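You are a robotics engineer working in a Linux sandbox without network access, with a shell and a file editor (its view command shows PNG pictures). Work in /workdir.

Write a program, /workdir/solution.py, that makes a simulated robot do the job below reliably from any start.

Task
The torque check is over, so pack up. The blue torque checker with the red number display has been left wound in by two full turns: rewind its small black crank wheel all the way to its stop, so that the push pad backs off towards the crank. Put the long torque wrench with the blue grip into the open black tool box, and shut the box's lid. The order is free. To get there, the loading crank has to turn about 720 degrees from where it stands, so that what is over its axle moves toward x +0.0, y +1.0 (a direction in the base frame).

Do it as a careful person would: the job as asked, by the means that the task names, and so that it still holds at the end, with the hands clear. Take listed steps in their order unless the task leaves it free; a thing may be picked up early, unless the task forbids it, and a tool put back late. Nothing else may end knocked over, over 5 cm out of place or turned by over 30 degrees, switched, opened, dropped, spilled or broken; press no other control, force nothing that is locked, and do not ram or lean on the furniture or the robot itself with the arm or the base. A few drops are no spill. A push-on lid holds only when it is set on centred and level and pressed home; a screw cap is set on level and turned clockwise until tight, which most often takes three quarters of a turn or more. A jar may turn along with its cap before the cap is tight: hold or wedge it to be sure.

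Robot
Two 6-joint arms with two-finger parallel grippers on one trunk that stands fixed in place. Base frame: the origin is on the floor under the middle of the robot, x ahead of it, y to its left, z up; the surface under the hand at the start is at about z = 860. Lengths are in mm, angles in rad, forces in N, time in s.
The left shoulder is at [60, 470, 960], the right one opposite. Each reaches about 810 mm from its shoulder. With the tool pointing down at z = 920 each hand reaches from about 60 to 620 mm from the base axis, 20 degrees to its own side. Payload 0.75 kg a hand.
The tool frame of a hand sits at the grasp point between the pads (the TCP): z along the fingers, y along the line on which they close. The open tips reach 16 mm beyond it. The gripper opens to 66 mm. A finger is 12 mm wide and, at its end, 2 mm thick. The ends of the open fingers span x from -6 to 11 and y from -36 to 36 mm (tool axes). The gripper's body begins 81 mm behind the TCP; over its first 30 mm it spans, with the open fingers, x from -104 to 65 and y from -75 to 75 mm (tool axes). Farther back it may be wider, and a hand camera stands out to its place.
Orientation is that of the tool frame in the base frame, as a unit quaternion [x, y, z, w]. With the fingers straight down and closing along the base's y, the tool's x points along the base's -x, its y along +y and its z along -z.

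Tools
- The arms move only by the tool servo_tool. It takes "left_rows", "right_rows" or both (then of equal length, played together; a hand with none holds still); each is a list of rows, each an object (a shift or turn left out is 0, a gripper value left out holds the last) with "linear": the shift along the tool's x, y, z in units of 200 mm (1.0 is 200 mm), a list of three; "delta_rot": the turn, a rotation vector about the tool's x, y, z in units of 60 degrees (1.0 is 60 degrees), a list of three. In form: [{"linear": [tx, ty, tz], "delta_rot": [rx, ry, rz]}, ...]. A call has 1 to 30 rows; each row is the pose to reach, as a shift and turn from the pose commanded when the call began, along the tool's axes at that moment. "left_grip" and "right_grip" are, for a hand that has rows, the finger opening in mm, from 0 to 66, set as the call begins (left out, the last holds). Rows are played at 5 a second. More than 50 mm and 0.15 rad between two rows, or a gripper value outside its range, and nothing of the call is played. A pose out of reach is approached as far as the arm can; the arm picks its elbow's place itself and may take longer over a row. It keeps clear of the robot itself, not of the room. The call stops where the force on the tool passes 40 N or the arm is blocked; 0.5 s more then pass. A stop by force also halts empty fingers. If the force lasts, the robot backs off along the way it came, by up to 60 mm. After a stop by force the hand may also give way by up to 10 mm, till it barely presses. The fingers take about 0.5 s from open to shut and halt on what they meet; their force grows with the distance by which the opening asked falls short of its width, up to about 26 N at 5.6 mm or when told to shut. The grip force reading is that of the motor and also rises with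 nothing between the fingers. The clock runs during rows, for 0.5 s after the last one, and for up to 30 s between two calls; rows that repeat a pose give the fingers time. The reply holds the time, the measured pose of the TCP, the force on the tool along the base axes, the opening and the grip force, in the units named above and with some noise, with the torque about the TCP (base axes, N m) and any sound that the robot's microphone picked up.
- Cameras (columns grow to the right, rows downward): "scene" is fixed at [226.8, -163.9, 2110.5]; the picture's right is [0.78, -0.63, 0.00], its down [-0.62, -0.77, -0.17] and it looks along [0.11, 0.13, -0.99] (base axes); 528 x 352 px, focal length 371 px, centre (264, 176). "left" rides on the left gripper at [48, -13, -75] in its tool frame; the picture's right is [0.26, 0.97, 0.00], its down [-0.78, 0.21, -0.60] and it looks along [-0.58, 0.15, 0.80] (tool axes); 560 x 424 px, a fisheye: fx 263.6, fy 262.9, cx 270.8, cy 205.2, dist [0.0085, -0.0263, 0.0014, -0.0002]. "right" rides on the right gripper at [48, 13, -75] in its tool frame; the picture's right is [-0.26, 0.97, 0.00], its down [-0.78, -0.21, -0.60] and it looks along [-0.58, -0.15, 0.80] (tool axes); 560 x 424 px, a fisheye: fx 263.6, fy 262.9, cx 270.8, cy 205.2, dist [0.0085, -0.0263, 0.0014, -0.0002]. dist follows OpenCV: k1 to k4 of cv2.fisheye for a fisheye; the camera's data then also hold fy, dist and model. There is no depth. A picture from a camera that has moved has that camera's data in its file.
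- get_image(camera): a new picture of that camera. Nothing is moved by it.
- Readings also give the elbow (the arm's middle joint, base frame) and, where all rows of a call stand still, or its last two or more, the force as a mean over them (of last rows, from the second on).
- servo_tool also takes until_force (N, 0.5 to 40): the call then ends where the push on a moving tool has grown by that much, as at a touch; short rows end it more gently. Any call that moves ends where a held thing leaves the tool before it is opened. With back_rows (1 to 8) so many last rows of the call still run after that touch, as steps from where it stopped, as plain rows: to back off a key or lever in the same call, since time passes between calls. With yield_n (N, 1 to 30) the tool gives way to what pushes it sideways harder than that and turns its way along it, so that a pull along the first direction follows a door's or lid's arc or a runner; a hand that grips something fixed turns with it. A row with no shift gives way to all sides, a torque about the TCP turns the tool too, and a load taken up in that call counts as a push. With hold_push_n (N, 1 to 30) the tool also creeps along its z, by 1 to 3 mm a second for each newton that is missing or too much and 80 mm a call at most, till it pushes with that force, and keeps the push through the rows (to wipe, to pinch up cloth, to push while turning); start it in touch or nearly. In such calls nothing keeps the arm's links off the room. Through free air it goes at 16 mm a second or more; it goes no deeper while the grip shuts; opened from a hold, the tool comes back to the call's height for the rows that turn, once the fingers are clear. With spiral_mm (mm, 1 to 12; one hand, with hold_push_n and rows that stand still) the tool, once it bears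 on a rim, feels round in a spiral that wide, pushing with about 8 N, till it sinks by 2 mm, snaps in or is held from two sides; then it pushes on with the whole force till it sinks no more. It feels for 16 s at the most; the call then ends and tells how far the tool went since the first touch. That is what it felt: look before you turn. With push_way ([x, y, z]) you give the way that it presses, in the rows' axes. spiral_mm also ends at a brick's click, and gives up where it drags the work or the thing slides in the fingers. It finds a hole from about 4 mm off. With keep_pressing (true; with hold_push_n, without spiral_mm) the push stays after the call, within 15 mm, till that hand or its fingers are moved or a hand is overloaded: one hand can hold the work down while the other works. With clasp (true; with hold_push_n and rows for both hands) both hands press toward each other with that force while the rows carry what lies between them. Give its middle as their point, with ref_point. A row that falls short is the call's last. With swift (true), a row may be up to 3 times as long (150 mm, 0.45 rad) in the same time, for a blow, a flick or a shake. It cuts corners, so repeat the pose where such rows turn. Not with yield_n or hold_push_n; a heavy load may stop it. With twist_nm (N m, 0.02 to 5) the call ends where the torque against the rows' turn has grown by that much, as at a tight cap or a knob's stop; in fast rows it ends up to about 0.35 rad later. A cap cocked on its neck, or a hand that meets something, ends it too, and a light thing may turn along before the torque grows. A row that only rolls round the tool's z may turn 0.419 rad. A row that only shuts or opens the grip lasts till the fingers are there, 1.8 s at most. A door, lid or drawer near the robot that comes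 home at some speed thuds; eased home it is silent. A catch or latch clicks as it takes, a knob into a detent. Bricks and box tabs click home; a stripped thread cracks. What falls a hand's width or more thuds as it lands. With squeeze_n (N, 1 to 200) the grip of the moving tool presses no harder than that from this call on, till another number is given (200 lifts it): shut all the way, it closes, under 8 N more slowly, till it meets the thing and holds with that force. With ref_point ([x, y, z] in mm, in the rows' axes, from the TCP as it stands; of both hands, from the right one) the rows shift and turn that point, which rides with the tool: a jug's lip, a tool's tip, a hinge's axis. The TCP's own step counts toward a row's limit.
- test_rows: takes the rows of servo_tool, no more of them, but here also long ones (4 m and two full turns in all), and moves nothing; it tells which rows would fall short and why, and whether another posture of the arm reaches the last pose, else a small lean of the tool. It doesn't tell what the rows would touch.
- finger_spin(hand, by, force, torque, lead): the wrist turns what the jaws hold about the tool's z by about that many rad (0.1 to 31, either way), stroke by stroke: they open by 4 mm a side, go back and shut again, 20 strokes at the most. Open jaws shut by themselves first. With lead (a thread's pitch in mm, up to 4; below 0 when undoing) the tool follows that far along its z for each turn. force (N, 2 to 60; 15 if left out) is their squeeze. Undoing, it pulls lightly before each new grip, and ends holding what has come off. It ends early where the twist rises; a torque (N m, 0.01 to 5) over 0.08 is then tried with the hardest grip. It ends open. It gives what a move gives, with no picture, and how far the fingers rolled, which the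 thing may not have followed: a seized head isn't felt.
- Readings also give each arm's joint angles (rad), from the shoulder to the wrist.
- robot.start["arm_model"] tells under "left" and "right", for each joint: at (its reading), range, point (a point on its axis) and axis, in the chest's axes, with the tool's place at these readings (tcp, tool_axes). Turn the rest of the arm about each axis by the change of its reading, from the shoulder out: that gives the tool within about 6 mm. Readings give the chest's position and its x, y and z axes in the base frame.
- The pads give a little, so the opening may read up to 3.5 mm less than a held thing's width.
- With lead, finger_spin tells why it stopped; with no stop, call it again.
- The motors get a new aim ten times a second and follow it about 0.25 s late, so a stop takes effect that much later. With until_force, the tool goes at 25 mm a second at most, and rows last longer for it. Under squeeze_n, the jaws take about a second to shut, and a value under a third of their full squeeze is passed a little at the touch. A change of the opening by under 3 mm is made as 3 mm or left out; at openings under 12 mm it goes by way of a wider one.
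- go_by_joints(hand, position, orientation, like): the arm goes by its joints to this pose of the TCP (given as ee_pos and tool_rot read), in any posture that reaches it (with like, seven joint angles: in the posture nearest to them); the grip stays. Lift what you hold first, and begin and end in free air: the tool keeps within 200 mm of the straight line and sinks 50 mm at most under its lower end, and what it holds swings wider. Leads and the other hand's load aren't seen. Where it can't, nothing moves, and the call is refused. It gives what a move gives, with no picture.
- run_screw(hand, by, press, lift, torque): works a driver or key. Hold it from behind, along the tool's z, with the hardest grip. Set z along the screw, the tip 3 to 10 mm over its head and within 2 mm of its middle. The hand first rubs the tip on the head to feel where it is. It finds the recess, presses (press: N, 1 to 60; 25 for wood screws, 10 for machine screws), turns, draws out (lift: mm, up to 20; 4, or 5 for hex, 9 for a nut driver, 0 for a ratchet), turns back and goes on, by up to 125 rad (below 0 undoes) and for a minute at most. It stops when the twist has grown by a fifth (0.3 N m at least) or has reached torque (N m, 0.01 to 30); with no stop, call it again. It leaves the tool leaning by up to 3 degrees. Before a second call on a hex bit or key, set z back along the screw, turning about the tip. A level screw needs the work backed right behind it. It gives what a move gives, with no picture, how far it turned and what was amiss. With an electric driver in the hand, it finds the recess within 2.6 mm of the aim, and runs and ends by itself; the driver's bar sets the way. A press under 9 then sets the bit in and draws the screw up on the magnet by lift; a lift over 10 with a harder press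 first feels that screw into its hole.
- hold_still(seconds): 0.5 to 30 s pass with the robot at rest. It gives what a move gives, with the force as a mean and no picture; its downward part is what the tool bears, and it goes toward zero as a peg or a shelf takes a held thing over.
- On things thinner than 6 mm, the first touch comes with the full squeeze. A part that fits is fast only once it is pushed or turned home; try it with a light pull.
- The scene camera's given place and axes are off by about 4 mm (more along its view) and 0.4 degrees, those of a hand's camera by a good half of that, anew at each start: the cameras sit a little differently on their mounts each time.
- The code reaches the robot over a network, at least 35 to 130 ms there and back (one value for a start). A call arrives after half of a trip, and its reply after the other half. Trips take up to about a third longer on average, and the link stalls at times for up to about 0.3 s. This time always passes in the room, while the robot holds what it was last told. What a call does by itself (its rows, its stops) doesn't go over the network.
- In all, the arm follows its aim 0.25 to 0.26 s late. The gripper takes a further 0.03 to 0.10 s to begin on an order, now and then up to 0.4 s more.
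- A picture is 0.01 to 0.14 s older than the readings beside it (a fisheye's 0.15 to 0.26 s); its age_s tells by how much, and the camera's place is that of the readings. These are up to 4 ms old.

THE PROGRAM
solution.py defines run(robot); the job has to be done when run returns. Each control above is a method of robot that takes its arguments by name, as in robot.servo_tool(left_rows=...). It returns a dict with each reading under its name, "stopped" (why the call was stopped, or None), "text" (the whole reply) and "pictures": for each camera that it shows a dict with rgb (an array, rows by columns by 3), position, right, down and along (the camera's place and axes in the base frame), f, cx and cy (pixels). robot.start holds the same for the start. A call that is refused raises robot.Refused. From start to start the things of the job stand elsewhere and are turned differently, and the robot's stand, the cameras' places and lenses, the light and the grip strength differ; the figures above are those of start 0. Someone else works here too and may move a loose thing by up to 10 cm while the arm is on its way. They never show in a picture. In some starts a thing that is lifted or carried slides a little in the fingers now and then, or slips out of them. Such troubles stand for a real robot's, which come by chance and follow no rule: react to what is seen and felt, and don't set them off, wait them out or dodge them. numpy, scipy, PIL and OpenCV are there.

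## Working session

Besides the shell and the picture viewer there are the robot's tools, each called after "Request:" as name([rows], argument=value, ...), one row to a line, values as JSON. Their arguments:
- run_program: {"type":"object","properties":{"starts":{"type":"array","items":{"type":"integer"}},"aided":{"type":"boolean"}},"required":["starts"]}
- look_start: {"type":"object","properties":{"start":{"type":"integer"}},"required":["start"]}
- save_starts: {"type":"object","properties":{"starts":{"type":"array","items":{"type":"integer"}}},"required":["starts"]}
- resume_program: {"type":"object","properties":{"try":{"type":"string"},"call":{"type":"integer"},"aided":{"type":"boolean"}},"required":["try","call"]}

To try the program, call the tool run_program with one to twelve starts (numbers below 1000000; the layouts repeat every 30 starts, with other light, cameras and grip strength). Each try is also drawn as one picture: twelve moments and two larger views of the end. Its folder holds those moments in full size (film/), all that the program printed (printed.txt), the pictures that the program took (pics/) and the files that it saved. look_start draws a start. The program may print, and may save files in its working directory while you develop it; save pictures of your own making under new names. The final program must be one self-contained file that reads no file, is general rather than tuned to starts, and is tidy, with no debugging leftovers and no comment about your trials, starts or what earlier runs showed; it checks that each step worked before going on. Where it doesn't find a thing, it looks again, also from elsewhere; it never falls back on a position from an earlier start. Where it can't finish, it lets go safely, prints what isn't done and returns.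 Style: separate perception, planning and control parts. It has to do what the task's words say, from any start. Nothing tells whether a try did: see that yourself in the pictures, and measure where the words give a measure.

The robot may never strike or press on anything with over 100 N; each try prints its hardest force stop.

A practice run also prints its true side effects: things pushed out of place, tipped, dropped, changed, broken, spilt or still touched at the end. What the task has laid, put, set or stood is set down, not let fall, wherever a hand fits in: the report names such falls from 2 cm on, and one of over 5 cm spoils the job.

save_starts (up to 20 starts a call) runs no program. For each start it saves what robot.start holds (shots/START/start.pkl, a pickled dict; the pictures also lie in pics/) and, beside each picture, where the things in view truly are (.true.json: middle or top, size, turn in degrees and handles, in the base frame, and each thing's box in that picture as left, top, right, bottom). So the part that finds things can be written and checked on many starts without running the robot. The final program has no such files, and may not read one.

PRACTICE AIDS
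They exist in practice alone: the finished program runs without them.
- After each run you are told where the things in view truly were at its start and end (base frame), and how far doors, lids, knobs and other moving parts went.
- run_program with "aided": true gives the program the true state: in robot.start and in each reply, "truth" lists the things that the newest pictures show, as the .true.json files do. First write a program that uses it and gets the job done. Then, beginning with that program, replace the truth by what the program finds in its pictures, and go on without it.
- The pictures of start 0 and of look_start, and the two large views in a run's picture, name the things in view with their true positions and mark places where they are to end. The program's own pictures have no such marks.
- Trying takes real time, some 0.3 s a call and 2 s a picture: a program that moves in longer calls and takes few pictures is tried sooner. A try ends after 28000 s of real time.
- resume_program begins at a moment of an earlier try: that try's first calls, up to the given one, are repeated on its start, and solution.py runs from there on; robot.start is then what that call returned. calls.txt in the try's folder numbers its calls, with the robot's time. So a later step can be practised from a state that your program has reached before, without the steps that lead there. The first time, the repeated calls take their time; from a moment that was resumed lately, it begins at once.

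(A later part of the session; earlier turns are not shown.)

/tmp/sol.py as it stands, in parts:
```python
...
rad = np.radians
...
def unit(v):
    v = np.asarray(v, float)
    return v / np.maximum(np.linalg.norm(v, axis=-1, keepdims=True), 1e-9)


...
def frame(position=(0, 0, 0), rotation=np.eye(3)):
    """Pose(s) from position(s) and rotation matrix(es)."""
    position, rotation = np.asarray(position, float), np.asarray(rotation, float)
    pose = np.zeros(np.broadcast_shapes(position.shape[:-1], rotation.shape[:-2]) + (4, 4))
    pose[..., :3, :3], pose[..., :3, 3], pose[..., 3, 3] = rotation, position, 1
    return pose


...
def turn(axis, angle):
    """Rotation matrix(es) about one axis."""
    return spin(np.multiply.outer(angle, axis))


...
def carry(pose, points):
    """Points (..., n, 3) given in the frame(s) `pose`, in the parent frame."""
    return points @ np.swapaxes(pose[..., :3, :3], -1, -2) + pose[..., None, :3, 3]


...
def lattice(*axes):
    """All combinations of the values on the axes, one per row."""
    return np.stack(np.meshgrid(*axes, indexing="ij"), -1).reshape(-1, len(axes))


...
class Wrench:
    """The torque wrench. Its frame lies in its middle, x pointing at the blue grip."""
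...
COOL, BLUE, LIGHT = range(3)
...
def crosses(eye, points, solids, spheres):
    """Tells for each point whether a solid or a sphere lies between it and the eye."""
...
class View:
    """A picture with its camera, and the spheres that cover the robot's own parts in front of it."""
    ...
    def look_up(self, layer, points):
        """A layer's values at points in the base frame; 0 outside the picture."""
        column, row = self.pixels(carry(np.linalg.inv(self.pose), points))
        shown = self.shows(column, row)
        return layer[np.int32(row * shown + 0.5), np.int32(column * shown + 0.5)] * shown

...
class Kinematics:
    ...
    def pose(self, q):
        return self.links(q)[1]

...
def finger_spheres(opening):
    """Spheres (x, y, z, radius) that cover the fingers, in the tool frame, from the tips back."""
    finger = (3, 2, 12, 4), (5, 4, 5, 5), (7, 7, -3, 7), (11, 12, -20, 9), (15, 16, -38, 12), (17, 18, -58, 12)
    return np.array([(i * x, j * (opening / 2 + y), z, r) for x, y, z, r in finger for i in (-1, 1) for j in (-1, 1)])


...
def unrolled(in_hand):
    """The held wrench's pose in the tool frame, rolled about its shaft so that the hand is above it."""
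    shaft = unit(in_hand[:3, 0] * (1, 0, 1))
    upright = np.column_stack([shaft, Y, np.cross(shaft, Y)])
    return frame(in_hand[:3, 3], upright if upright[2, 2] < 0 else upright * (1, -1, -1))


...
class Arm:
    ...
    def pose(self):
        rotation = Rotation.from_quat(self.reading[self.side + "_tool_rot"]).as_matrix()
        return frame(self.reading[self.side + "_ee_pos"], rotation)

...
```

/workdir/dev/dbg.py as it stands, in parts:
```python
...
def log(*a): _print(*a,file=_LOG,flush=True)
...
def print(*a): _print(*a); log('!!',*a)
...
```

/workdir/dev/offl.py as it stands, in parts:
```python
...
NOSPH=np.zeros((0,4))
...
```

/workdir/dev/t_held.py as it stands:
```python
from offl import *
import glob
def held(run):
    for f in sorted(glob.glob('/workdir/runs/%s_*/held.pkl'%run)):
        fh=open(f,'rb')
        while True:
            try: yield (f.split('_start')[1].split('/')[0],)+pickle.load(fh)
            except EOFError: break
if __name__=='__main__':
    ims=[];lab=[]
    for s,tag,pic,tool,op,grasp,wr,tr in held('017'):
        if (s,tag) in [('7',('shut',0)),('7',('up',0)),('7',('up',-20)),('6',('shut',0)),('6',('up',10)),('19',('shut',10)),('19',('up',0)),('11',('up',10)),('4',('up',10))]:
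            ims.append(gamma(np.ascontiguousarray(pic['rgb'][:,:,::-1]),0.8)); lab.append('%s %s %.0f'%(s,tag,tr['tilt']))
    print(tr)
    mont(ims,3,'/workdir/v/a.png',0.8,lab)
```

```bash
cd /workdir; cat mont.py; cat dev/t_held3.py | head -50; python mont.py v/m.png runs/037_start68/pics/171_right.png runs/037_start68/pics/253_right.png runs/037_start68/pics/333_right.png runs/037_start68/pics/109_right.png 2>&1 | tail -1
```

```text
import sys,cv2,numpy as np
def mont(files,cols,out,scale=1.0,labels=None):
    ims=[cv2.imread(f) if isinstance(f,str) else f for f in files]
    ims=[cv2.resize(i,None,fx=scale,fy=scale,interpolation=cv2.INTER_CUBIC if scale>1 else cv2.INTER_AREA) for i in ims]
    h=max(i.shape[0] for i in ims); w=max(i.shape[1] for i in ims)
    rows=(len(ims)+cols-1)//cols
    M=np.zeros((rows*h,cols*w,3),np.uint8)
    for k,i in enumerate(ims):
        r,c=divmod(k,cols); M[r*h:r*h+i.shape[0],c*w:c*w+i.shape[1]]=i
        if labels: cv2.putText(M,str(labels[k]),(c*w+4,r*h+18),0,0.6,(0,255,255),2)
    cv2.imwrite(out,M)
if __name__=='__main__':
    mont(sys.argv[4:],int(sys.argv[2]),sys.argv[1],float(sys.argv[3]),[f.split('/')[-1][:-4] for f in sys.argv[4:]])
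from t_held import *
def droop(view,wrench,slides,dbg=False):
    red,_,blue=np.moveaxis(cv2.blur(view.picture['rgb'],(3,3)).astype(float),-1,0)
    is_blue=(blue>1.3*red+4)
    evidence=np.where(is_blue,1.0,np.where(red>70,-1.0,-0.2))
    eye=view.pose[:3,3]
    rays=spin(lattice(np.arange(-0.8,0.8,0.012),np.arange(-0.7,0.7,0.02),[0]))[...,2]@view.pose[:3,:3].T
    seen=view.look_up(evidence,eye+rays)
    best=[]
    for pitch in rad(np.arange(-40,41,1)):
        pose=wrench.pose@frame(Wrench.BALANCE*X,turn(Y,pitch))
        o=(eye-pose[:3,3])@pose[:3,:3]; d=rays@pose[:3,:3]
        n=(d[:,1:]**2).sum(1); t=-(d[:,1:]@o[1:])/n
        room_=(12.5**2-((o[1:]+t[:,None]*d[:,1:])**2).sum(1))/n
        ok=(room_>0)&(t>0); x=o[0]+t[ok]*d[ok,0]+Wrench.BALANCE; h=np.sqrt(room_[ok])*np.abs(d[ok,0])
        for s in slides:
            hit=(x+h>57+s)&(x-h<164+s); best.append((seen[ok][hit].sum(),np.degrees(pitch),s,hit.sum()))
    return max(best),evidence
if __name__=='__main__':
    err={'11':3,'19':-8,'4':3,'5':-9,'6':-13,'7':-15}
    ims=[];lab=[]
    for s,tag,pic,tool,op,grasp,wr,tr in held('017'):
        if op<10: continue
        view=View(pic,NOSPH); t=time.time(); w=Wrench(tool@unrolled(np.linalg.inv(grasp)))
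        b,ev=droop(view,w,np.arange(-50,51,2)); b2,_=droop(view,w,[err[s]-tag[1]])
        tp=np.degrees(np.arcsin(max(0,tr['foot_top_z'][1]-tr['foot_top_z'][0]-27)/332))
        print(s,tag,grasp[[0,2],0].round(1),'true %.0f'%tp,'| pitch %.0f slide+off %.0f  %.0f/%d'%(b[1],b[2]+tag[1],b[0],b[3]),'| pitch %.0f %.0f/%d'%(b2[1],b2[0],b2[3]),'%.1fs'%(time.time()-t))
        ims.append(cv2.cvtColor(np.uint8(ev*120+128),cv2.COLOR_GRAY2BGR)); lab.append('%s %s%d'%(s,*tag))
    mont(ims[::2],6,'/workdir/v/a.png',0.4,lab[::2])
ValueError: invalid literal for int() with base 10: 'runs/037_start68/pics/171_right.png'
```

```bash
cd /workdir; python mont.py v/m.png 2 1 runs/037_start68/pics/171_right.png runs/037_start68/pics/253_right.png runs/037_start68/pics/333_right.png runs/037_start68/pics/109_right.png; cat dev/t_held.py; cat dev/offl.py | head -60
```

```text
from offl import *
import glob
def held(run):
    for f in sorted(glob.glob('/workdir/runs/%s_*/held.pkl'%run)):
        fh=open(f,'rb')
        while True:
            try: yield (f.split('_start')[1].split('/')[0],)+pickle.load(fh)
            except EOFError: break
if __name__=='__main__':
    ims=[];lab=[]
    for s,tag,pic,tool,op,grasp,wr,tr in held('017'):
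        if (s,tag) in [('7',('shut',0)),('7',('up',0)),('7',('up',-20)),('6',('shut',0)),('6',('up',10)),('19',('shut',10)),('19',('up',0)),('11',('up',10)),('4',('up',10))]:
            ims.append(gamma(np.ascontiguousarray(pic['rgb'][:,:,::-1]),0.8)); lab.append('%s %s %.0f'%(s,tag,tr['tilt']))
    print(tr)
    mont(ims,3,'/workdir/v/a.png',0.8,lab)
import sys,pickle,json,time; sys.path.insert(0,'/tmp'); sys.path.insert(0,'/workdir/dev')
import numpy as np
from sol import *
from cam import truth_of
np.set_printoptions(precision=2,suppress=True,linewidth=220)
def things(th):
    lid=th['tool box lid']; c=np.array(th['tool box']['centre'])
    box=Box(flat_pose(c[0],c[1],BENCH,rad(th['tool box']['yaw'])),rad(lid['now']))
    w=th['torque wrench']; wr=Wrench(flat_pose(*w['centre'],rad(w['yaw'])))
    ch=Checker(frame(th['loading crank']['pivot']))
    return box,wr,ch
def start(s): return pickle.load(open(f'/workdir/shots/{s}/start.pkl','rb'))
def kins_of(st):
    kins={s:Kinematics(st['arm_model'][s],np.array(st['chest position'])) for s in('left','right')}
    q={s:kins[s].joints(frame(st[s+'_ee_pos'],Rotation.from_quat(st[s+'_tool_rot']).as_matrix())) for s in kins}
    return kins,q
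other={'left':'right','right':'left'}
import cv2
from cam import load,gamma
sys.path.insert(0,'/workdir'); from mont import mont
NOSPH=np.zeros((0,4))
def robot_spheres(st):
    kins,q=kins_of(st)
    return np.vstack([np.column_stack(arm_spheres(kins[s],q[s],hand_spheres(66,True))) for s in kins])
def overlay(view,model,values,k=2.5,size=(400,400),centre=None,g=0.7):
    poses=model.poses(np.array(values,float)); solids=model.solids(np.array(values,float)); inv=np.linalg.inv(view.pose)
    pts=[]
    for pose,o in zip(poses,model.outlines):
        o=view.unhidden(pose,o,solids)
        if not len(o): continue
        c,w=view.agreement(pose[None],o,1.2)
        p=carry(inv@pose,o['at']); R=(inv@pose)[:3,:3]; n=unit(np.cross(o['along']@R.T,p)); n*=np.where((n*(o['out']@R.T)).sum(1)<0,-1,1)[:,None]
        u=np.stack(view.pixels(p+n*o['radius'][:,None]),-1); m=w[0]>0
        pts+=list(zip(u[m],c[0][m]))
    if centre is None: a=np.array([p[0] for p in pts]); centre=(a.min(0)+a.max(0))/2
    M=np.array([[k,0,size[0]/2-centre[0]*k],[0,k,size[1]/2-centre[1]*k]])
    im=gamma(cv2.warpAffine(np.ascontiguousarray(view.picture['rgb'][:,:,::-1]),M,size,flags=cv2.INTER_CUBIC),g)
    for u,c in pts:
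        v=M@[u[0],u[1],1]; cv2.circle(im,(int(v[0]*16),int(v[1]*16)),24,(0,255,0) if c>0.3 else (0,255,255) if c>0 else (0,0,255),-1,cv2.LINE_AA,4)
    return im
def wrist_view(path,side,opening):
    p=load(path); cam=frame(p['position'],np.column_stack([p[k] for k in('right','down','along')]))
    sg=-1 if side=='left' else 1
    inT=frame((48,13*sg,-75),Rotation.from_matrix(np.column_stack([(-0.26*sg,0.97,0),(-0.78,-0.21*sg,-0.60),(-0.58,-0.15*sg,0.80)])).as_matrix())
    tool=cam@np.linalg.inv(inT); f=finger_spheres(opening)
    return View(p,np.column_stack([carry(tool,f[:,:3]),f[:,3]])),tool
```

View /workdir/v/m.png

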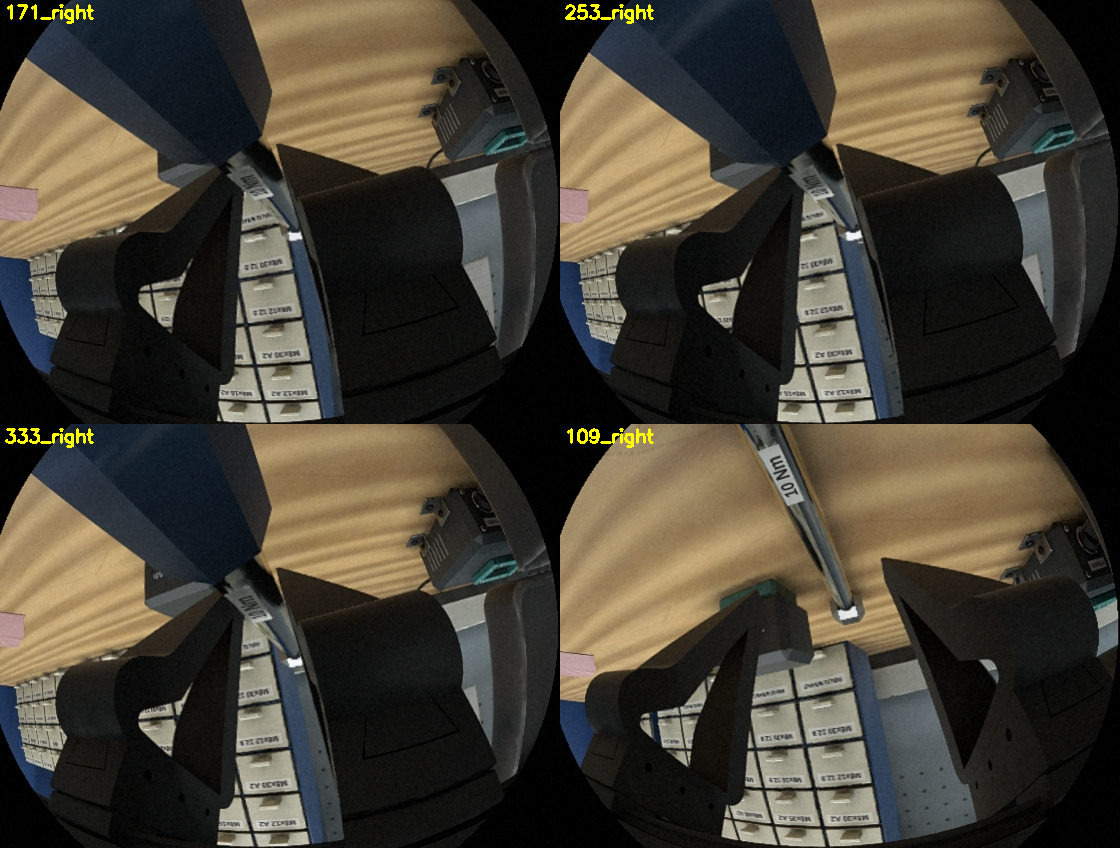

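```bash
cd /workdir; grep -n "" runs/037_start63/log.txt | cut -c1-170 | sed 's/ B\[.*L105.0//' | awk 'NR<=165' | grep -v "touch_down\|find_checker\|find_box\|go_home" | grep -v "regrip>grip\|regrip>move\|o2[67]\." | head -60; echo; grep -n "find_wrench\|Trouble\|plan_" runs/037_start70/log.txt | cut -c1-150 | head -24; grep -n "approach" runs/037_start70/log.txt | cut -c1-150 | head -14
```

```text
3:  # find_wrench [ 407.3 -206.3  873. ] 177.4  w82 q0.60  w0 q0.00 
4:  # plan_pick 13 right z[-0.28 -0.25 -0.93] x[ 1.  -0.1 -0.3]
5:8 r take>approach>grip 4 [ 300.6 -469.9 1158.2] o49.9 F [-2  0 -1] e1.39  W[400, -204, 873] 177/0 p0
6:11 r approach>travel>travel 13 [ 402.  -209.1  985.6] o49.9 F [3 1 7] e1.63  W[400, -204, 873] 177/0 p0
8:  # find_wrench [ 408.6 -206.3  873. ] 177.3  w70 q0.55  w0 q0.00 
9:16 r approach>settle>move 4 [ 401.1 -208.3  930.6] o49.9 F [2 2 6] e1.74  W[429, -211, 873] 177/0 p0
11:  # find_wrench [ 434.1 -212.3  873. ] 177.6  w68 q0.54  w0 q0.00 
12:!! Trouble: the wrench is not where it was
16:  # find_wrench [ 486.1 -222.1  873. ] 177.7  w82 q0.63  w0 q0.00 
17:  # plan_pick 14 right z[-0.41 -0.16 -0.9 ] x[ 0.9 -0.1 -0.4]
18:32 r take>approach>grip 4 [ 298.1 -469.7 1163.7] o49.9 F [ 5  1 -2] e1.39  W[476, -220, 873] 177/0 p0
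19:35 r approach>travel>travel 12 [ 481.6 -224.1  983.3] o49.9 F [ 0 -1  5] e1.45  W[476, -220, 873] 177/0 p0
21:  # find_wrench [ 484.6 -222.   873. ] 177.8  w72 q0.56  w0 q0.00 
22:40 r approach>settle>move 4 [ 480.8 -223.2  929.9] o49.9 F [2 0 7] e1.56  W[476, -220, 873] 177/0 p0
24:  # find_wrench [ 486.7 -222.8  873. ] 177.8  w67 q0.52  w0 q0.00 
25:  # sight_lying_wrench None w64 q0.38 [-42.9   -6.1    0.     0.01  -0.12]
26:45 r approach>settle>move 1 [ 479.8 -222.5  920.6] o49.9 F [2 1 7] e1.58  W[476, -220, 873] 177/0 p0
27:46 r take>come_down>grip 4 [ 480.2 -223.8  919.1] o40.0 F [ 0 -2  4] e1.58  W[476, -220, 873] 177/0 p0
28:48 r take>come_down>move 3 [ 481.9 -223.   898.6] o40.0 F [1 1 7] e1.61  W[476, -220, 873] 177/0 p0
40:59 r come_down>pinch>grip 4 [ 483.8 -222.   884.3] o15.1 F [-4 -3  0] e1.64  W[475, -223, 873] 177/0 p0
48:69 r regrip>pinch>grip 4 [ 452.6 -221.8  884.6] o15.1 F [2 1 2] e1.77  W[476, -225, 873] 176/0 p0
55:77 r regrip>pinch>grip 4 [ 441.  -221.8  884.3] o15.3 F [-2  1  0] e1.79  W[476, -226, 873] 176/0 p0
63:86 r regrip>pinch>grip 4 [ 429.6 -220.   884.1] o15.6 F [-5 -5 -1] e1.83  W[476, -225, 873] 176/0 p0
71:95 r regrip>pinch>grip 4 [ 418.6 -220.3  884.2] o24.4 F [ 0 -1  0] e1.87  W[476, -227, 873] 176/0 p0
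79:104 r regrip>pinch>grip 4 [ 430.5 -221.1  884.3] o15.3 F [3 1 0] e1.84  W[476, -226, 873] 176/0 p0
88:113 r regrip>pinch>grip 4 [ 429.  -220.2  885. ] o16.6 F [-1 -1  0] e1.85  W[476, -225, 873] 176/1 p0
89:114 r take>leave>grip 4 [ 428.9 -219.1  885.3] o39.5 F [-3 -2 -2] e1.85  W[476, -225, 873] 176/0 p0
90:116 r take>leave>move 5 [ 429.5 -218.3  946.4] o39.5 F [  0   0 -10] e1.76  W[476, -225, 873] 176/0 p0
91:!! Trouble: the wrench's grip is not to be felt
95:  # find_wrench [ 487.1 -227.1  873. ] 176.7  w82 q0.62  w0 q0.00 
96:  # plan_pick 17 right z[-0.41 -0.08 -0.91] x[-0.9  0.   0.4]
97:128 r take>approach>grip 4 [ 300.1 -469.3 1164.9] o49.7 F [ 1  1 -7] e1.37  W[476, -225, 873] 176/0 p0
98:137 r approach>travel>travel 38 [ 483.5 -227.1  983.9] o49.7 F [1 0 5] e1.41  W[476, -225, 873] 176/0 p0
100:  # find_wrench [ 488.4 -227.1  873. ] 177.0  w59 q0.51  w0 q0.00 
101:142 r approach>settle>move 4 [ 483.6 -226.9  930.1] o49.7 F [2 2 6] e1.52  W[476, -225, 873] 176/0 p0
103:  # find_wrench [ 488.  -227.3  873. ] 176.9  w54 q0.47  w0 q0.00 
104:  # sight_lying_wrench [ 487.5 -220.7  873. ] 177.6  w65 q0.49 [10.06 -6.36  0.    0.02  0.01]
105:147 r approach>settle>move 1 [ 482.  -222.7  919.5] o49.7 F [-5 -3  4] e1.52  W[476, -225, 873] 176/0 p0
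106:148 r take>come_down>grip 4 [ 481.8 -221.5  918.1] o39.5 F [-4 -2  3] e1.52  W[476, -225, 873] 176/0 p0
107:149 r take>come_down>move 3 [ 484.5 -220.3  899.6] o39.5 F [3 1 7] e1.55  W[476, -225, 873] 176/0 p0
120:161 r come_down>pinch>grip 4 [ 486.8 -220.   879.5] o15.3 F [5 4 0] e1.58  W[477, -222, 873] 177/0 p0
128:171 r regrip>pinch>grip 4 [ 453.1 -219.   879.3] o15.3 F [-3 -1  0] e1.71  W[477, -224, 873] 177/0 p0
136:180 r regrip>pinch>grip 4 [ 443.9 -219.2  878.7] o15.3 F [1 2 0] e1.74  W[477, -225, 873] 177/0 p0
145:189 r regrip>pinch>grip 4 [ 433.2 -219.9  878.8] o15.3 F [-6 -4  0] e1.77  W[477, -226, 873] 177/0 p0
154:199 r regrip>pinch>grip 4 [ 421.8 -218.   878.5] o22.6 F [-3 -2  0] e1.80  W[478, -225, 873] 177/1 p0
163:208 r regrip>pinch>grip 4 [ 432.1 -216.3  878.9] o15.3 F [-1  1  1] e1.78  W[478, -223, 873] 177/1 p0

3:  # find_wrench [ 549.6 -420.6  873. ] -174.3  w82 q0.60  w0 q0.00 
4:  # plan_pick 14 right z[-0.41  0.   -0.91] x[ 0.9 -0.  -0.4]
8:  # find_wrench [ 548.8 -422.3  873. ] -173.7  w22 q0.57  w0 q0.00 
12:  # find_wrench [ 625.2 -433.3  873. ] -174.7  w36 q0.57  w0 q0.00 
13:!! Trouble: the wrench is not where it was
17:  # find_wrench [ 625.5 -434.5  873. ] -173.9  w82 q0.60  w0 q0.00 
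18:  # plan_pick -11 right z[-0.41  0.52 -0.75] x[ 0.9  0.2 -0.3]
19:  # plan_sliding 15 ('right', array([140.,   0.,   4.]), array([ 0.,  0., -1.]), array([-89.5,  -9.5,   0. ]))
23:  # find_wrench [ 625.  -433.5  873. ] -174.6  w44 q0.56  w0 q0.00 
26:  # find_wrench [ 627.1 -433.6  873. ] -174.4  w42 q0.56  w0 q0.00 
52:  # find_wrench [ 536.9 -445.   873. ] -173.0  w82 q0.59  w0 q0.00 
53:  # plan_pick 15 right z[-0.41  0.   -0.91] x[ 0.9 -0.  -0.4]
57:  # find_wrench [ 535.3 -445.1  873. ] -173.5  w26 q0.53  w0 q0.00 
60:  # find_wrench None w82 q0.21  w0 q0.00 
61:!! Trouble: the wrench is not where it was
65:  # find_wrench [ 536.2 -445.   873. ] -173.1  w82 q0.59  w0 q0.00 
66:  # plan_pick 15 right z[-0.41  0.   -0.91] x[ 0.9 -0.  -0.4]
70:  # find_wrench [ 535.3 -444.9  873. ] -173.4  w26 q0.53  w0 q0.00 
73:  # find_wrench None w82 q0.20  w0 q0.00 
147:  # find_wrench [461.7 -94.6 877. ] -104.1  w82 q0.20  w82 q0.71 
150:  # plan_tipping 15 right [[236.0, -45.0, 1117.0], [418.0, -80.0, 1142.0]] z[ 0.7 -0.  -0.7]
159:  # plan_pressing 19 right [[512.0, -230.0, 1091.0], [512.0, -230.0, 1052.0]] z[ 0.3  0.1 -0.9]
173:  # plan_cranking 26 left [20. 90.]
5:8 r take>approach>grip 4 [ 300.7 -470.  1158.5] o49.9 F [1 0 2] e1.39  W[546, -415, 873] -175/0 p0 B[470, -84] 79 L105.0
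6:11 r approach>travel>travel 11 [ 543.9 -421.5  983.6] o49.9 F [0 1 5] e1.43  W[546, -415, 873] -175/0 p0 B[470, -84] 79 L105.0
9:17 r approach>settle>move 4 [ 544.7 -421.3  928.5] o49.9 F [1 0 6] e1.54  W[603, -425, 873] -175/0 p0 B[470, -84] 79 L105.0
10:18 r approach>settle>move 1 [ 544.  -421.   929.1] o49.9 F [14  0 -2] e1.55  W[623, -428, 873] -175/0 p0 B[470, -84] 79 L105.0
20:38 r slide>approach>grip 4 [ 295.3 -471.7 1166. ] o49.9 F [ 2  1 -2] e1.38  W[623, -428, 873] -175/0 p0 B[470, -84] 79 L105.0
21:42 r approach>travel>travel 13 [ 487.8 -449.9  990.1] o49.9 F [-14  -2  -3] e1.29  W[623, -428, 873] -175/0 p0 B[470, -84] 79 L105.0
24:47 r approach>settle>move 4 [ 485.8 -449.2  932.9] o49.9 F [ 2 -1  6] e1.42  W[623, -428, 873] -175/0 p0 B[470, -84] 79 L105.0
28:52 r approach>settle>move 1 [ 486.4 -442.9  922.1] o49.9 F [2 0 5] e1.43  W[623, -428, 873] -175/0 p0 B[470, -84] 79 L105.0
54:88 r take>approach>grip 4 [ 296.2 -469.  1165.1] o49.9 F [-1  0 -1] e1.38  W[534, -438, 873] -174/0 p0 B[470, -84] 79 L105.0
55:91 r approach>travel>travel 11 [ 531.3 -445.3  986.9] o49.9 F [ 2 -1  5] e1.50  W[534, -438, 873] -174/0 p0 B[470, -84] 79 L105.0
58:97 r approach>settle>move 4 [ 531.8 -444.9  931.7] o49.9 F [0 0 5] e1.61  W[534, -438, 873] -174/0 p0 B[470, -84] 79 L105.0
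67:113 r take>approach>grip 4 [ 297.7 -472.2 1165.2] o49.9 F [ 3  0 -2] e1.38  W[534, -438, 873] -174/0 p0 B[470, -84] 79 L105.0
68:116 r approach>travel>travel 11 [ 531.3 -445.9  986.8] o49.9 F [ 2 -1  6] e1.50  W[534, -438, 873] -174/0 p0 B[470, -84] 79 L105.0
71:122 r approach>settle>move 4 [ 531.8 -445.4  932.5] o49.9 F [1 0 6] e1.60  W[534, -438, 873] -174/0 p0 B[470, -84] 79 L105.0
```

```bash
cd /workdir; cat > dev/t_held4.py <<'EOF'
from t_held import *
def droop(before,after,in_hand_wrench_before,wrench_after,mode):
    sheet=lattice(np.arange(-190,191,2),np.arange(-24,25,2),[0])
    tips=rad(np.arange(-45,46,3))
    def layer(v):
        if mode==0: return np.float32(v.shades[BLUE]>0.3)
        if mode==1: return np.clip(cv2.blur(v.shades[COOL],(3,3)),-2.5,0.5)/3
        if mode==2:
            r,g,b=np.moveaxis(cv2.blur(v.rgb,(3,3)),-1,0); return np.clip((b-r)/(b+r+10),-0.25,0.25)*2
    was=before.look_up(layer(before),carry(in_hand_wrench_before,sheet))
    now=after.look_up(layer(after),carry(wrench_after@frame(rotation=turn(Y,tips)),sheet))
    cost=np.abs(now-was).mean(1)
    return np.degrees(tips[np.argmin(cost)]),cost.min(),cost[15]
prev=None
for s,tag,pic,tool,op,grasp,wr,tr in held('017'):
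    if op<10: continue
    view=View(pic,NOSPH); w=tool@unrolled(np.linalg.inv(grasp))
    if tag[0]=='shut': prev=(view,w); continue
    tp=np.degrees(np.arcsin(max(0,tr['foot_top_z'][1]-tr['foot_top_z'][0]-27)/332))
    print(s,tag,grasp[[0,2],0].round(1),'true %.0f'%tp,*['| %3.0f %.3f %.3f'%droop(prev[0],view,prev[1],w,m) for m in (0,1,2)])
EOF
cd dev; python t_held4.py
```

```text
11 ('up', 20) [ 0.8 -0.5] true 11 |   0 0.104 0.104 |  -6 0.121 0.149 |  -3 0.129 0.130
11 ('up', 10) [-0.8 -0.5] true 19 | -18 0.051 0.118 | -18 0.156 0.194 | -18 0.145 0.154
19 ('up', 0) [-0.9 -0.4] true 25 |  18 0.049 0.057 |   3 0.166 0.172 |   3 0.111 0.112
19 ('up', 20) [-0.8 -0.5] true 29 | -30 0.073 0.126 | -30 0.178 0.225 | -30 0.145 0.181
19 ('up', -20) [-0.8 -0.5] true 1 |   0 0.033 0.033 |   0 0.120 0.120 |   0 0.085 0.085
19 ('up', 10) [-0.8 -0.5] true 30 | -30 0.075 0.132 | -30 0.173 0.218 | -30 0.140 0.171
4 ('up', 0) [ 0.8 -0.5] true 1 | -24 0.071 0.085 |   0 0.155 0.155 |   0 0.108 0.108
4 ('up', 10) [ 0.8 -0.5] true 14 | -24 0.090 0.141 | -15 0.133 0.175 |   0 0.144 0.144
5 ('up', 0) [ 0.8 -0.6] true 0 |   0 0.102 0.102 |   0 0.171 0.171 |   0 0.121 0.121
5 ('up', -20) [ 0.8 -0.6] true 0 |   0 0.112 0.112 |   0 0.153 0.153 |   0 0.104 0.104
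5 ('up', 10) [ 0.8 -0.6] true 13 |   3 0.216 0.218 |  -9 0.194 0.217 |   0 0.174 0.174
6 ('up', 0) [ 0.8 -0.6] true 1 |   0 0.045 0.045 |   0 0.176 0.176 |   0 0.130 0.130
6 ('up', 20) [ 0.8 -0.6] true 0 |   0 0.053 0.053 |   0 0.165 0.165 |   0 0.125 0.125
6 ('up', -20) [ 0.8 -0.6] true 1 |   0 0.044 0.044 |   0 0.165 0.165 |   0 0.118 0.118
6 ('up', 10) [ 0.8 -0.6] true 8 |   0 0.133 0.133 |   0 0.217 0.217 |   0 0.180 0.180
7 ('up', 0) [ 1.  -0.1] true 34 | -15 0.076 0.077 | -27 0.158 0.174 |  -6 0.138 0.141
7 ('up', 20) [ 1.  -0.1] true 1 |  -3 0.008 0.009 |   0 0.094 0.094 |   0 0.067 0.067
7 ('up', -20) [ 1.  -0.1] true 1 |   0 0.005 0.005 |   0 0.090 0.090 |   0 0.059 0.059
7 ('up', 10) [-1.   0.1] true 23 | -15 0.066 0.151 |   0 0.082 0.082 | -15 0.101 0.123
```

```bash
cd /workdir; cat > dev/t_held4.py <<'EOF'
from t_held import *
tips=rad(np.arange(-45,46,3))
def droop(before,after,wb,wa,mode):
    sheet=lattice(np.arange(-160,161,2),np.arange(-18,19,1.5),[0])
    x,y=sheet[:,0],np.abs(sheet[:,1])
    half=np.where(x>57,12.5,np.where(x<-138,12,7))
    sheet=sheet[y<half*(0.8,1.0,1.25)[mode%3]]
    def layers(v):
        r,g,b=np.moveaxis(cv2.blur(v.rgb,(3,3)),-1,0); return [(b-r)/(b+r+15)*6,np.log(g+15)*1.5]
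    d=0
    for lb,la in zip(layers(before),layers(after)):
        was=before.look_up(lb+10,carry(wb,sheet)); now=after.look_up(la+10,carry(wa@frame(rotation=turn(Y,tips)),sheet))
        d=d+(now-was)**2
    shown=was>0
    if mode>=3:
        p=carry(wb,sheet); shown&=~crosses(before.pose[:3,3],p+unit(before.pose[:3,3]-p)*10,[],before.robot_spheres)
    cost=(d/(d+1))[:,shown].mean(1)
    return np.degrees(tips[np.argmin(cost)]),cost.min(),cost[15]
prev=None
if __name__=='__main__':
  for s,tag,pic,tool,op,grasp,wr,tr in held('017'):
    if op<10: continue
    f=finger_spheres(op)
    view=View(pic,np.column_stack([carry(tool,f[:,:3]),f[:,3]])); w=tool@unrolled(np.linalg.inv(grasp))
    if tag[0]=='shut': prev=(view,w); continue
    tp=np.degrees(np.arcsin(max(0,tr['foot_top_z'][1]-tr['foot_top_z'][0]-27)/332))
    print('%2s %3d'%(s,tag[1]),grasp[[0,2],0].round(1),'true %2.0f'%tp,*['| %3.0f %.2f %.2f'%droop(prev[0],view,prev[1],w,m) for m in (0,1,2,3,4,5)])
EOF
cd dev; python t_held4.py
```

```text
11  20 [ 0.8 -0.5] true 11 |  -9 0.35 0.47 |  -9 0.35 0.45 |  -9 0.36 0.43 |  -9 0.34 0.47 |  -9 0.34 0.45 |  -9 0.35 0.44
11  10 [-0.8 -0.5] true 19 |  -9 0.43 0.54 |  -9 0.47 0.52 |  -9 0.51 0.53 | -12 0.42 0.54 | -12 0.45 0.55 | -12 0.49 0.57
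19   0 [-0.9 -0.4] true 25 |  18 0.39 0.44 |  18 0.38 0.43 |  18 0.37 0.42 |  18 0.40 0.45 |  18 0.39 0.46 |  18 0.38 0.45
19  20 [-0.8 -0.5] true 29 | -27 0.37 0.45 |  -9 0.41 0.47 | -30 0.43 0.48 | -27 0.35 0.45 | -27 0.38 0.47 | -30 0.42 0.51
19 -20 [-0.8 -0.5] true  1 |   0 0.10 0.10 |   0 0.13 0.13 |   0 0.17 0.17 |   0 0.09 0.09 |   0 0.12 0.12 |   0 0.17 0.17
19  10 [-0.8 -0.5] true 30 | -12 0.36 0.45 | -12 0.38 0.45 | -12 0.41 0.46 | -12 0.35 0.46 | -12 0.37 0.48 | -12 0.41 0.51
 4   0 [ 0.8 -0.5] true  1 |   0 0.18 0.18 |   0 0.19 0.19 |   0 0.20 0.20 |   0 0.18 0.18 |   0 0.20 0.20 |   0 0.21 0.21
 4  10 [ 0.8 -0.5] true 14 | -12 0.28 0.37 | -12 0.29 0.38 | -12 0.30 0.38 | -12 0.28 0.38 | -12 0.29 0.39 | -12 0.30 0.39
 5   0 [ 0.8 -0.6] true  0 |   0 0.16 0.16 |   0 0.17 0.17 |   0 0.19 0.19 |   0 0.16 0.16 |   0 0.17 0.17 |   0 0.19 0.19
 5 -20 [ 0.8 -0.6] true  0 |   0 0.22 0.22 |   0 0.22 0.22 |   0 0.24 0.24 |   0 0.22 0.22 |   0 0.23 0.23 |   0 0.24 0.24
 5  10 [ 0.8 -0.6] true 13 |  -9 0.47 0.55 |  -9 0.48 0.54 |  -9 0.47 0.53 |  -9 0.47 0.55 |  -9 0.48 0.54 |  -9 0.48 0.54
 6   0 [ 0.8 -0.6] true  1 |   0 0.22 0.22 |   0 0.23 0.23 |   0 0.25 0.25 |   0 0.22 0.22 |   0 0.23 0.23 |   0 0.25 0.25
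 6  20 [ 0.8 -0.6] true  0 |   0 0.18 0.18 |   0 0.20 0.20 |   0 0.22 0.22 |   0 0.18 0.18 |   0 0.20 0.20 |   0 0.22 0.22
 6 -20 [ 0.8 -0.6] true  1 |   0 0.19 0.19 |   0 0.20 0.20 |   0 0.21 0.21 |   0 0.19 0.19 |   0 0.20 0.20 |   0 0.21 0.21
 6  10 [ 0.8 -0.6] true  8 |  -6 0.37 0.41 |  -9 0.38 0.43 |  -9 0.39 0.44 |  -6 0.37 0.41 |  -9 0.38 0.43 |  -9 0.39 0.45
 7   0 [ 1.  -0.1] true 34 | -33 0.30 0.44 | -33 0.32 0.46 | -33 0.35 0.47 | -33 0.30 0.44 | -33 0.32 0.46 | -33 0.36 0.47
 7  20 [ 1.  -0.1] true  1 |   0 0.06 0.06 |   3 0.08 0.08 |   0 0.10 0.10 |   0 0.06 0.06 |   3 0.08 0.08 |   3 0.10 0.10
 7 -20 [ 1.  -0.1] true  1 |   0 0.08 0.08 |   0 0.10 0.10 |   0 0.14 0.14 |   0 0.08 0.08 |   0 0.10 0.10 |   0 0.14 0.14
 7  10 [-1.   0.1] true 23 | -15 0.31 0.43 | -15 0.30 0.42 | -15 0.33 0.41 | -15 0.31 0.43 | -15 0.30 0.42 | -15 0.32 0.42
```

```bash
cd /workdir; cat > dev/t_held5.py <<'EOF'
from t_held import *
def droop(before,after,wrench,a,b,mask):
    x,y,_=(points:=lattice(np.arange(-160,161,2),np.arange(-12,13,1.5),[0])).T
    points=points[(np.abs(y)<7)|(x>Wrench.GRIP_FROM)]
    tips=rad(np.arange(-45,46,3))
    level,tipped=carry(wrench,points),carry(wrench@frame(rotation=turn(Y,tips)),points)
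    ch=sum(((after.look_up(cv2.blur(after.shades[s],(3,3)),tipped)-after.look_up(cv2.blur(before.shades[s],(3,3)),level))/w)**2 for s,w in ((COOL,a),(LIGHT,b)))
    c=ch/(ch+1)
    if mask: c=c[:,after.look_up(before.shades[LIGHT],level)>0]
    c=c.mean(1)
    return np.degrees(tips[np.argmin(c)]),c.min(),c[15]
prev=None
if __name__=='__main__':
  for s,tag,pic,tool,op,grasp,wr,tr in held('017'):
    if op<10: continue
    view=View(pic,NOSPH); w=tool@unrolled(np.linalg.inv(grasp))
    if tag[0]=='shut': prev=view; continue
    tp=np.degrees(np.arcsin(max(0,tr['foot_top_z'][1]-tr['foot_top_z'][0]-27)/332))
    print('%2s %3d'%(s,tag[1]),grasp[[0,2],0].round(1),'true %2.0f'%tp,*['| %3.0f %.2f %.2f'%droop(prev,view,w,*m) for m in ((1,3,1),(1,3,0),(0.6,2,1),(1,1e9,1),(2,2,1),(0.5,4,1))])
EOF
cd dev; python t_held5.py
```

```text
11  20 [ 0.8 -0.5] true 11 |  -9 0.44 0.60 |  -3 0.36 0.38 |  -9 0.56 0.69 |  -9 0.31 0.52 | -12 0.40 0.57 |  -9 0.53 0.67
11  10 [-0.8 -0.5] true 19 | -12 0.57 0.62 | -12 0.43 0.47 | -12 0.72 0.74 |  -9 0.38 0.47 | -12 0.55 0.61 |  -9 0.68 0.70
19   0 [-0.9 -0.4] true 25 |  18 0.52 0.61 |   0 0.46 0.46 |  18 0.67 0.73 |  21 0.33 0.51 |  18 0.53 0.57 |  18 0.61 0.71
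19  20 [-0.8 -0.5] true 29 |  -9 0.49 0.55 |  -9 0.37 0.42 | -27 0.64 0.71 |  -6 0.27 0.31 | -27 0.51 0.57 |  -9 0.56 0.63
19 -20 [-0.8 -0.5] true  1 |   0 0.16 0.16 |   0 0.12 0.12 |   0 0.27 0.27 |   0 0.10 0.10 |   0 0.15 0.15 |   0 0.26 0.26
19  10 [-0.8 -0.5] true 30 | -12 0.47 0.54 | -12 0.36 0.41 | -12 0.63 0.68 |  -9 0.27 0.32 | -12 0.49 0.57 | -12 0.56 0.60
 4   0 [ 0.8 -0.5] true  1 |   0 0.23 0.23 |   0 0.15 0.15 |   0 0.36 0.36 |   0 0.16 0.16 |   0 0.21 0.21 |   0 0.33 0.33
 4  10 [ 0.8 -0.5] true 14 | -15 0.38 0.48 |   6 0.29 0.30 | -12 0.54 0.63 | -12 0.19 0.32 | -15 0.40 0.46 | -12 0.46 0.60
 5   0 [ 0.8 -0.6] true  0 |   0 0.27 0.27 |   0 0.19 0.19 |   0 0.39 0.39 |   0 0.19 0.19 |   0 0.24 0.24 |   0 0.38 0.38
 5 -20 [ 0.8 -0.6] true  0 |   0 0.34 0.34 |   0 0.25 0.25 |   0 0.46 0.46 |   0 0.18 0.18 |   0 0.35 0.35 |   0 0.41 0.41
 5  10 [ 0.8 -0.6] true 13 | -12 0.60 0.67 |   0 0.49 0.49 |  -9 0.74 0.80 |  -9 0.36 0.43 | -12 0.61 0.70 | -12 0.67 0.73
 6   0 [ 0.8 -0.6] true  1 |   0 0.35 0.35 |   0 0.26 0.26 |   0 0.49 0.49 |   0 0.23 0.23 |   0 0.35 0.35 |   0 0.45 0.45
 6  20 [ 0.8 -0.6] true  0 |   0 0.32 0.32 |   0 0.23 0.23 |   0 0.47 0.47 |   0 0.21 0.21 |   0 0.31 0.31 |   0 0.44 0.44
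 6 -20 [ 0.8 -0.6] true  1 |   0 0.32 0.32 |   0 0.24 0.24 |   0 0.45 0.45 |   0 0.19 0.19 |   0 0.34 0.34 |   0 0.40 0.40
 6  10 [ 0.8 -0.6] true  8 |  -9 0.49 0.60 |  -6 0.43 0.44 |  -9 0.65 0.74 |  -9 0.22 0.34 |  -6 0.56 0.63 |  -9 0.53 0.67
 7   0 [ 1.  -0.1] true 34 | -33 0.46 0.64 | -27 0.35 0.39 | -33 0.64 0.76 | -33 0.23 0.53 | -33 0.49 0.60 | -33 0.57 0.73
 7  20 [ 1.  -0.1] true  1 |   0 0.10 0.10 |   0 0.06 0.06 |   0 0.18 0.18 |   3 0.04 0.05 |   0 0.11 0.11 |   0 0.15 0.15
 7 -20 [ 1.  -0.1] true  1 |   0 0.15 0.15 |   0 0.09 0.09 |   0 0.25 0.25 |   0 0.07 0.07 |   0 0.17 0.17 |   0 0.20 0.20
 7  10 [-1.   0.1] true 23 | -15 0.40 0.58 | -15 0.31 0.43 | -15 0.57 0.73 | -15 0.27 0.42 | -15 0.34 0.49 | -15 0.55 0.69
```

```bash
cd /workdir; for f in runs/03[1-7]_*/log.txt; do s=$(echo $f | sed 's/runs.//; s/.log.txt//; s/_start/:/'); awk -v s=$s '/held_wrench_slide/{sl=sl" "sprintf("%.0f(%s)",$3,$5)} /carry_over_box>travel|travel>settle/{if(match($0,/ p[0-9]+ /))pc=substr($0,RSTART,RLENGTH)} /lay_in_box>settle|lay_in_box [0-9]/{if(match($0,/ p[0-9]+ /))p=substr($0,RSTART,RLENGTH)} /lay_in_box>set_down>grip/{print s, "slide",sl,"over",pc,"level",p; sl=""}' $f; done | column -c 200
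```

```text
bash: column: command not found
```

```bash
cd /workdir; for f in runs/03[1-7]_*/log.txt; do s=$(echo $f | sed 's/runs.//; s/.log.txt//; s/_start/:/'); awk -v s=$s '/held_wrench_slide/{sl=sl" "sprintf("%.0f(%s)",$3,$5)} /carry_over_box>travel|travel>settle/{if(match($0,/ p[0-9]+ /))pc=substr($0,RSTART,RLENGTH)} /lay_in_box>settle|lay_in_box [0-9]/{if(match($0,/ p[0-9]+ /))p=substr($0,RSTART,RLENGTH)} /lay_in_box>set_down>grip/{print s, "slide",sl,"over",pc,"level",p; sl=""}' $f; done | paste - - ; grep -h "left the tool" runs/0[23]*/log.txt | cut -c1-130
```

```text
031:15 slide  -4(q0.74) over  p34  level  p6 	031:18 slide  3(q0.71) over  p20  level  p6 
031:5 slide  -3(q0.83) over  p22  level  p1 	031:6 slide  -9(q0.70) over  p19  level  p3 
031:8 slide  -2(q0.84) over  p30  level  p1 	031:9 slide  -7(q0.87) over  p13  level  p3 
032:30 slide  -18(q0.52) over  p15  level  p3 	032:31 slide  18(q0.71) over  p27  level  p1 
032:32 slide  -5(q0.65) over  p20  level  p4 	032:33 slide  5(q0.78) over  p27  level  p5 
032:34 slide  8(q0.82) over  p18  level  p6 	032:40 slide  -2(q0.80) over  p10  level  p5 
032:41 slide  -8(q0.81) over  p21  level  p1 	032:42 slide  4(q0.77) over  p12  level  p0 
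033:43 slide  -10(q0.79) over  p18  level  p4 	033:44 slide  -10(q0.58) over  p10  level  p5 
033:46 slide  8(q0.51) over  p18  level  p4 	033:49 slide  4(q0.62) over  p24  level  p3 
033:64 slide  4(q0.81) over  p20  level  p4 	033:71 slide  -3(q0.85) over  p19  level  p2 
033:79 slide  -11(q0.77) over  p18  level  p4 	036:104 slide  -2(q0.74) over  p7  level  p6 
036:122 slide  -1(q0.69) over  p20  level  p4 	036:131 slide  6(q0.84) over  p22  level  p1 
036:37 slide  -5(q0.79) over  p13  level  p1 	036:41 slide  -10(q0.80) over  p28  level  p1 
036:44 slide  -5(q0.59) over  p10  level  p4 	036:94 slide  2(q0.81) over  p26  level  p5 
036:96 slide  -9(q0.84) over  p17  level  p5 	037:60 slide  -6(q0.71) over  p13  level  p2 
037:63 slide  -3(q0.72) over  p18  level  p4 	037:70 slide  4(q0.76) over  p11  level  p4 
037:72 slide  -8(q0.79) over  p13  level  p0 	037:73 slide  -4(q0.79) over  p26  level  p3 
037:75 slide  4(q0.72) over  p20  level  p2 	037:77 slide  -3(q0.74) over  p24  level  p3 
234 r lift>move 10 [ 417.5 -185.1  980.6] o0.0 F [-2 -2 -1] e1.63  W[426, -128, 873] -178/180 p0 B[383, 160] 82 L105.0 stopped in 
!! Trouble: the right arm was stopped: stopped in row 10 (right hand): the held thing left the tool; the commanded pose is now the
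100 r lift>move 10 [ 449.6 -370.4  939. ] o0.0 F [ 1  1 -1] e1.91  W[444, -375, 873] -5/0 p0 B[415, -48] -90 L105.0 stopped in row
!! Trouble: the right arm was stopped: stopped in row 5 (right hand): the held thing left the tool; the commanded pose is now the 
190 r lift>move 10 [ 485.6 -194.9  930.1] o0.0 F [0 1 0] e1.63  W[484, -179, 873] -177/0 p0 B[404, 151] -101 L105.0 stopped in row
!! Trouble: the right arm was stopped: stopped in row 5 (right hand): the held thing left the tool; the commanded pose is now the 
278 r lift>move 10 [ 487.6 -187.9  995.2] o0.0 F [0 0 1] e1.52  W[485, -216, 873] 177/180 p0 B[404, 151] -101 L105.0 heard: thud s
!! Trouble: the right arm was stopped: stopped in row 10 (right hand): the held thing left the tool; the commanded pose is now the
```

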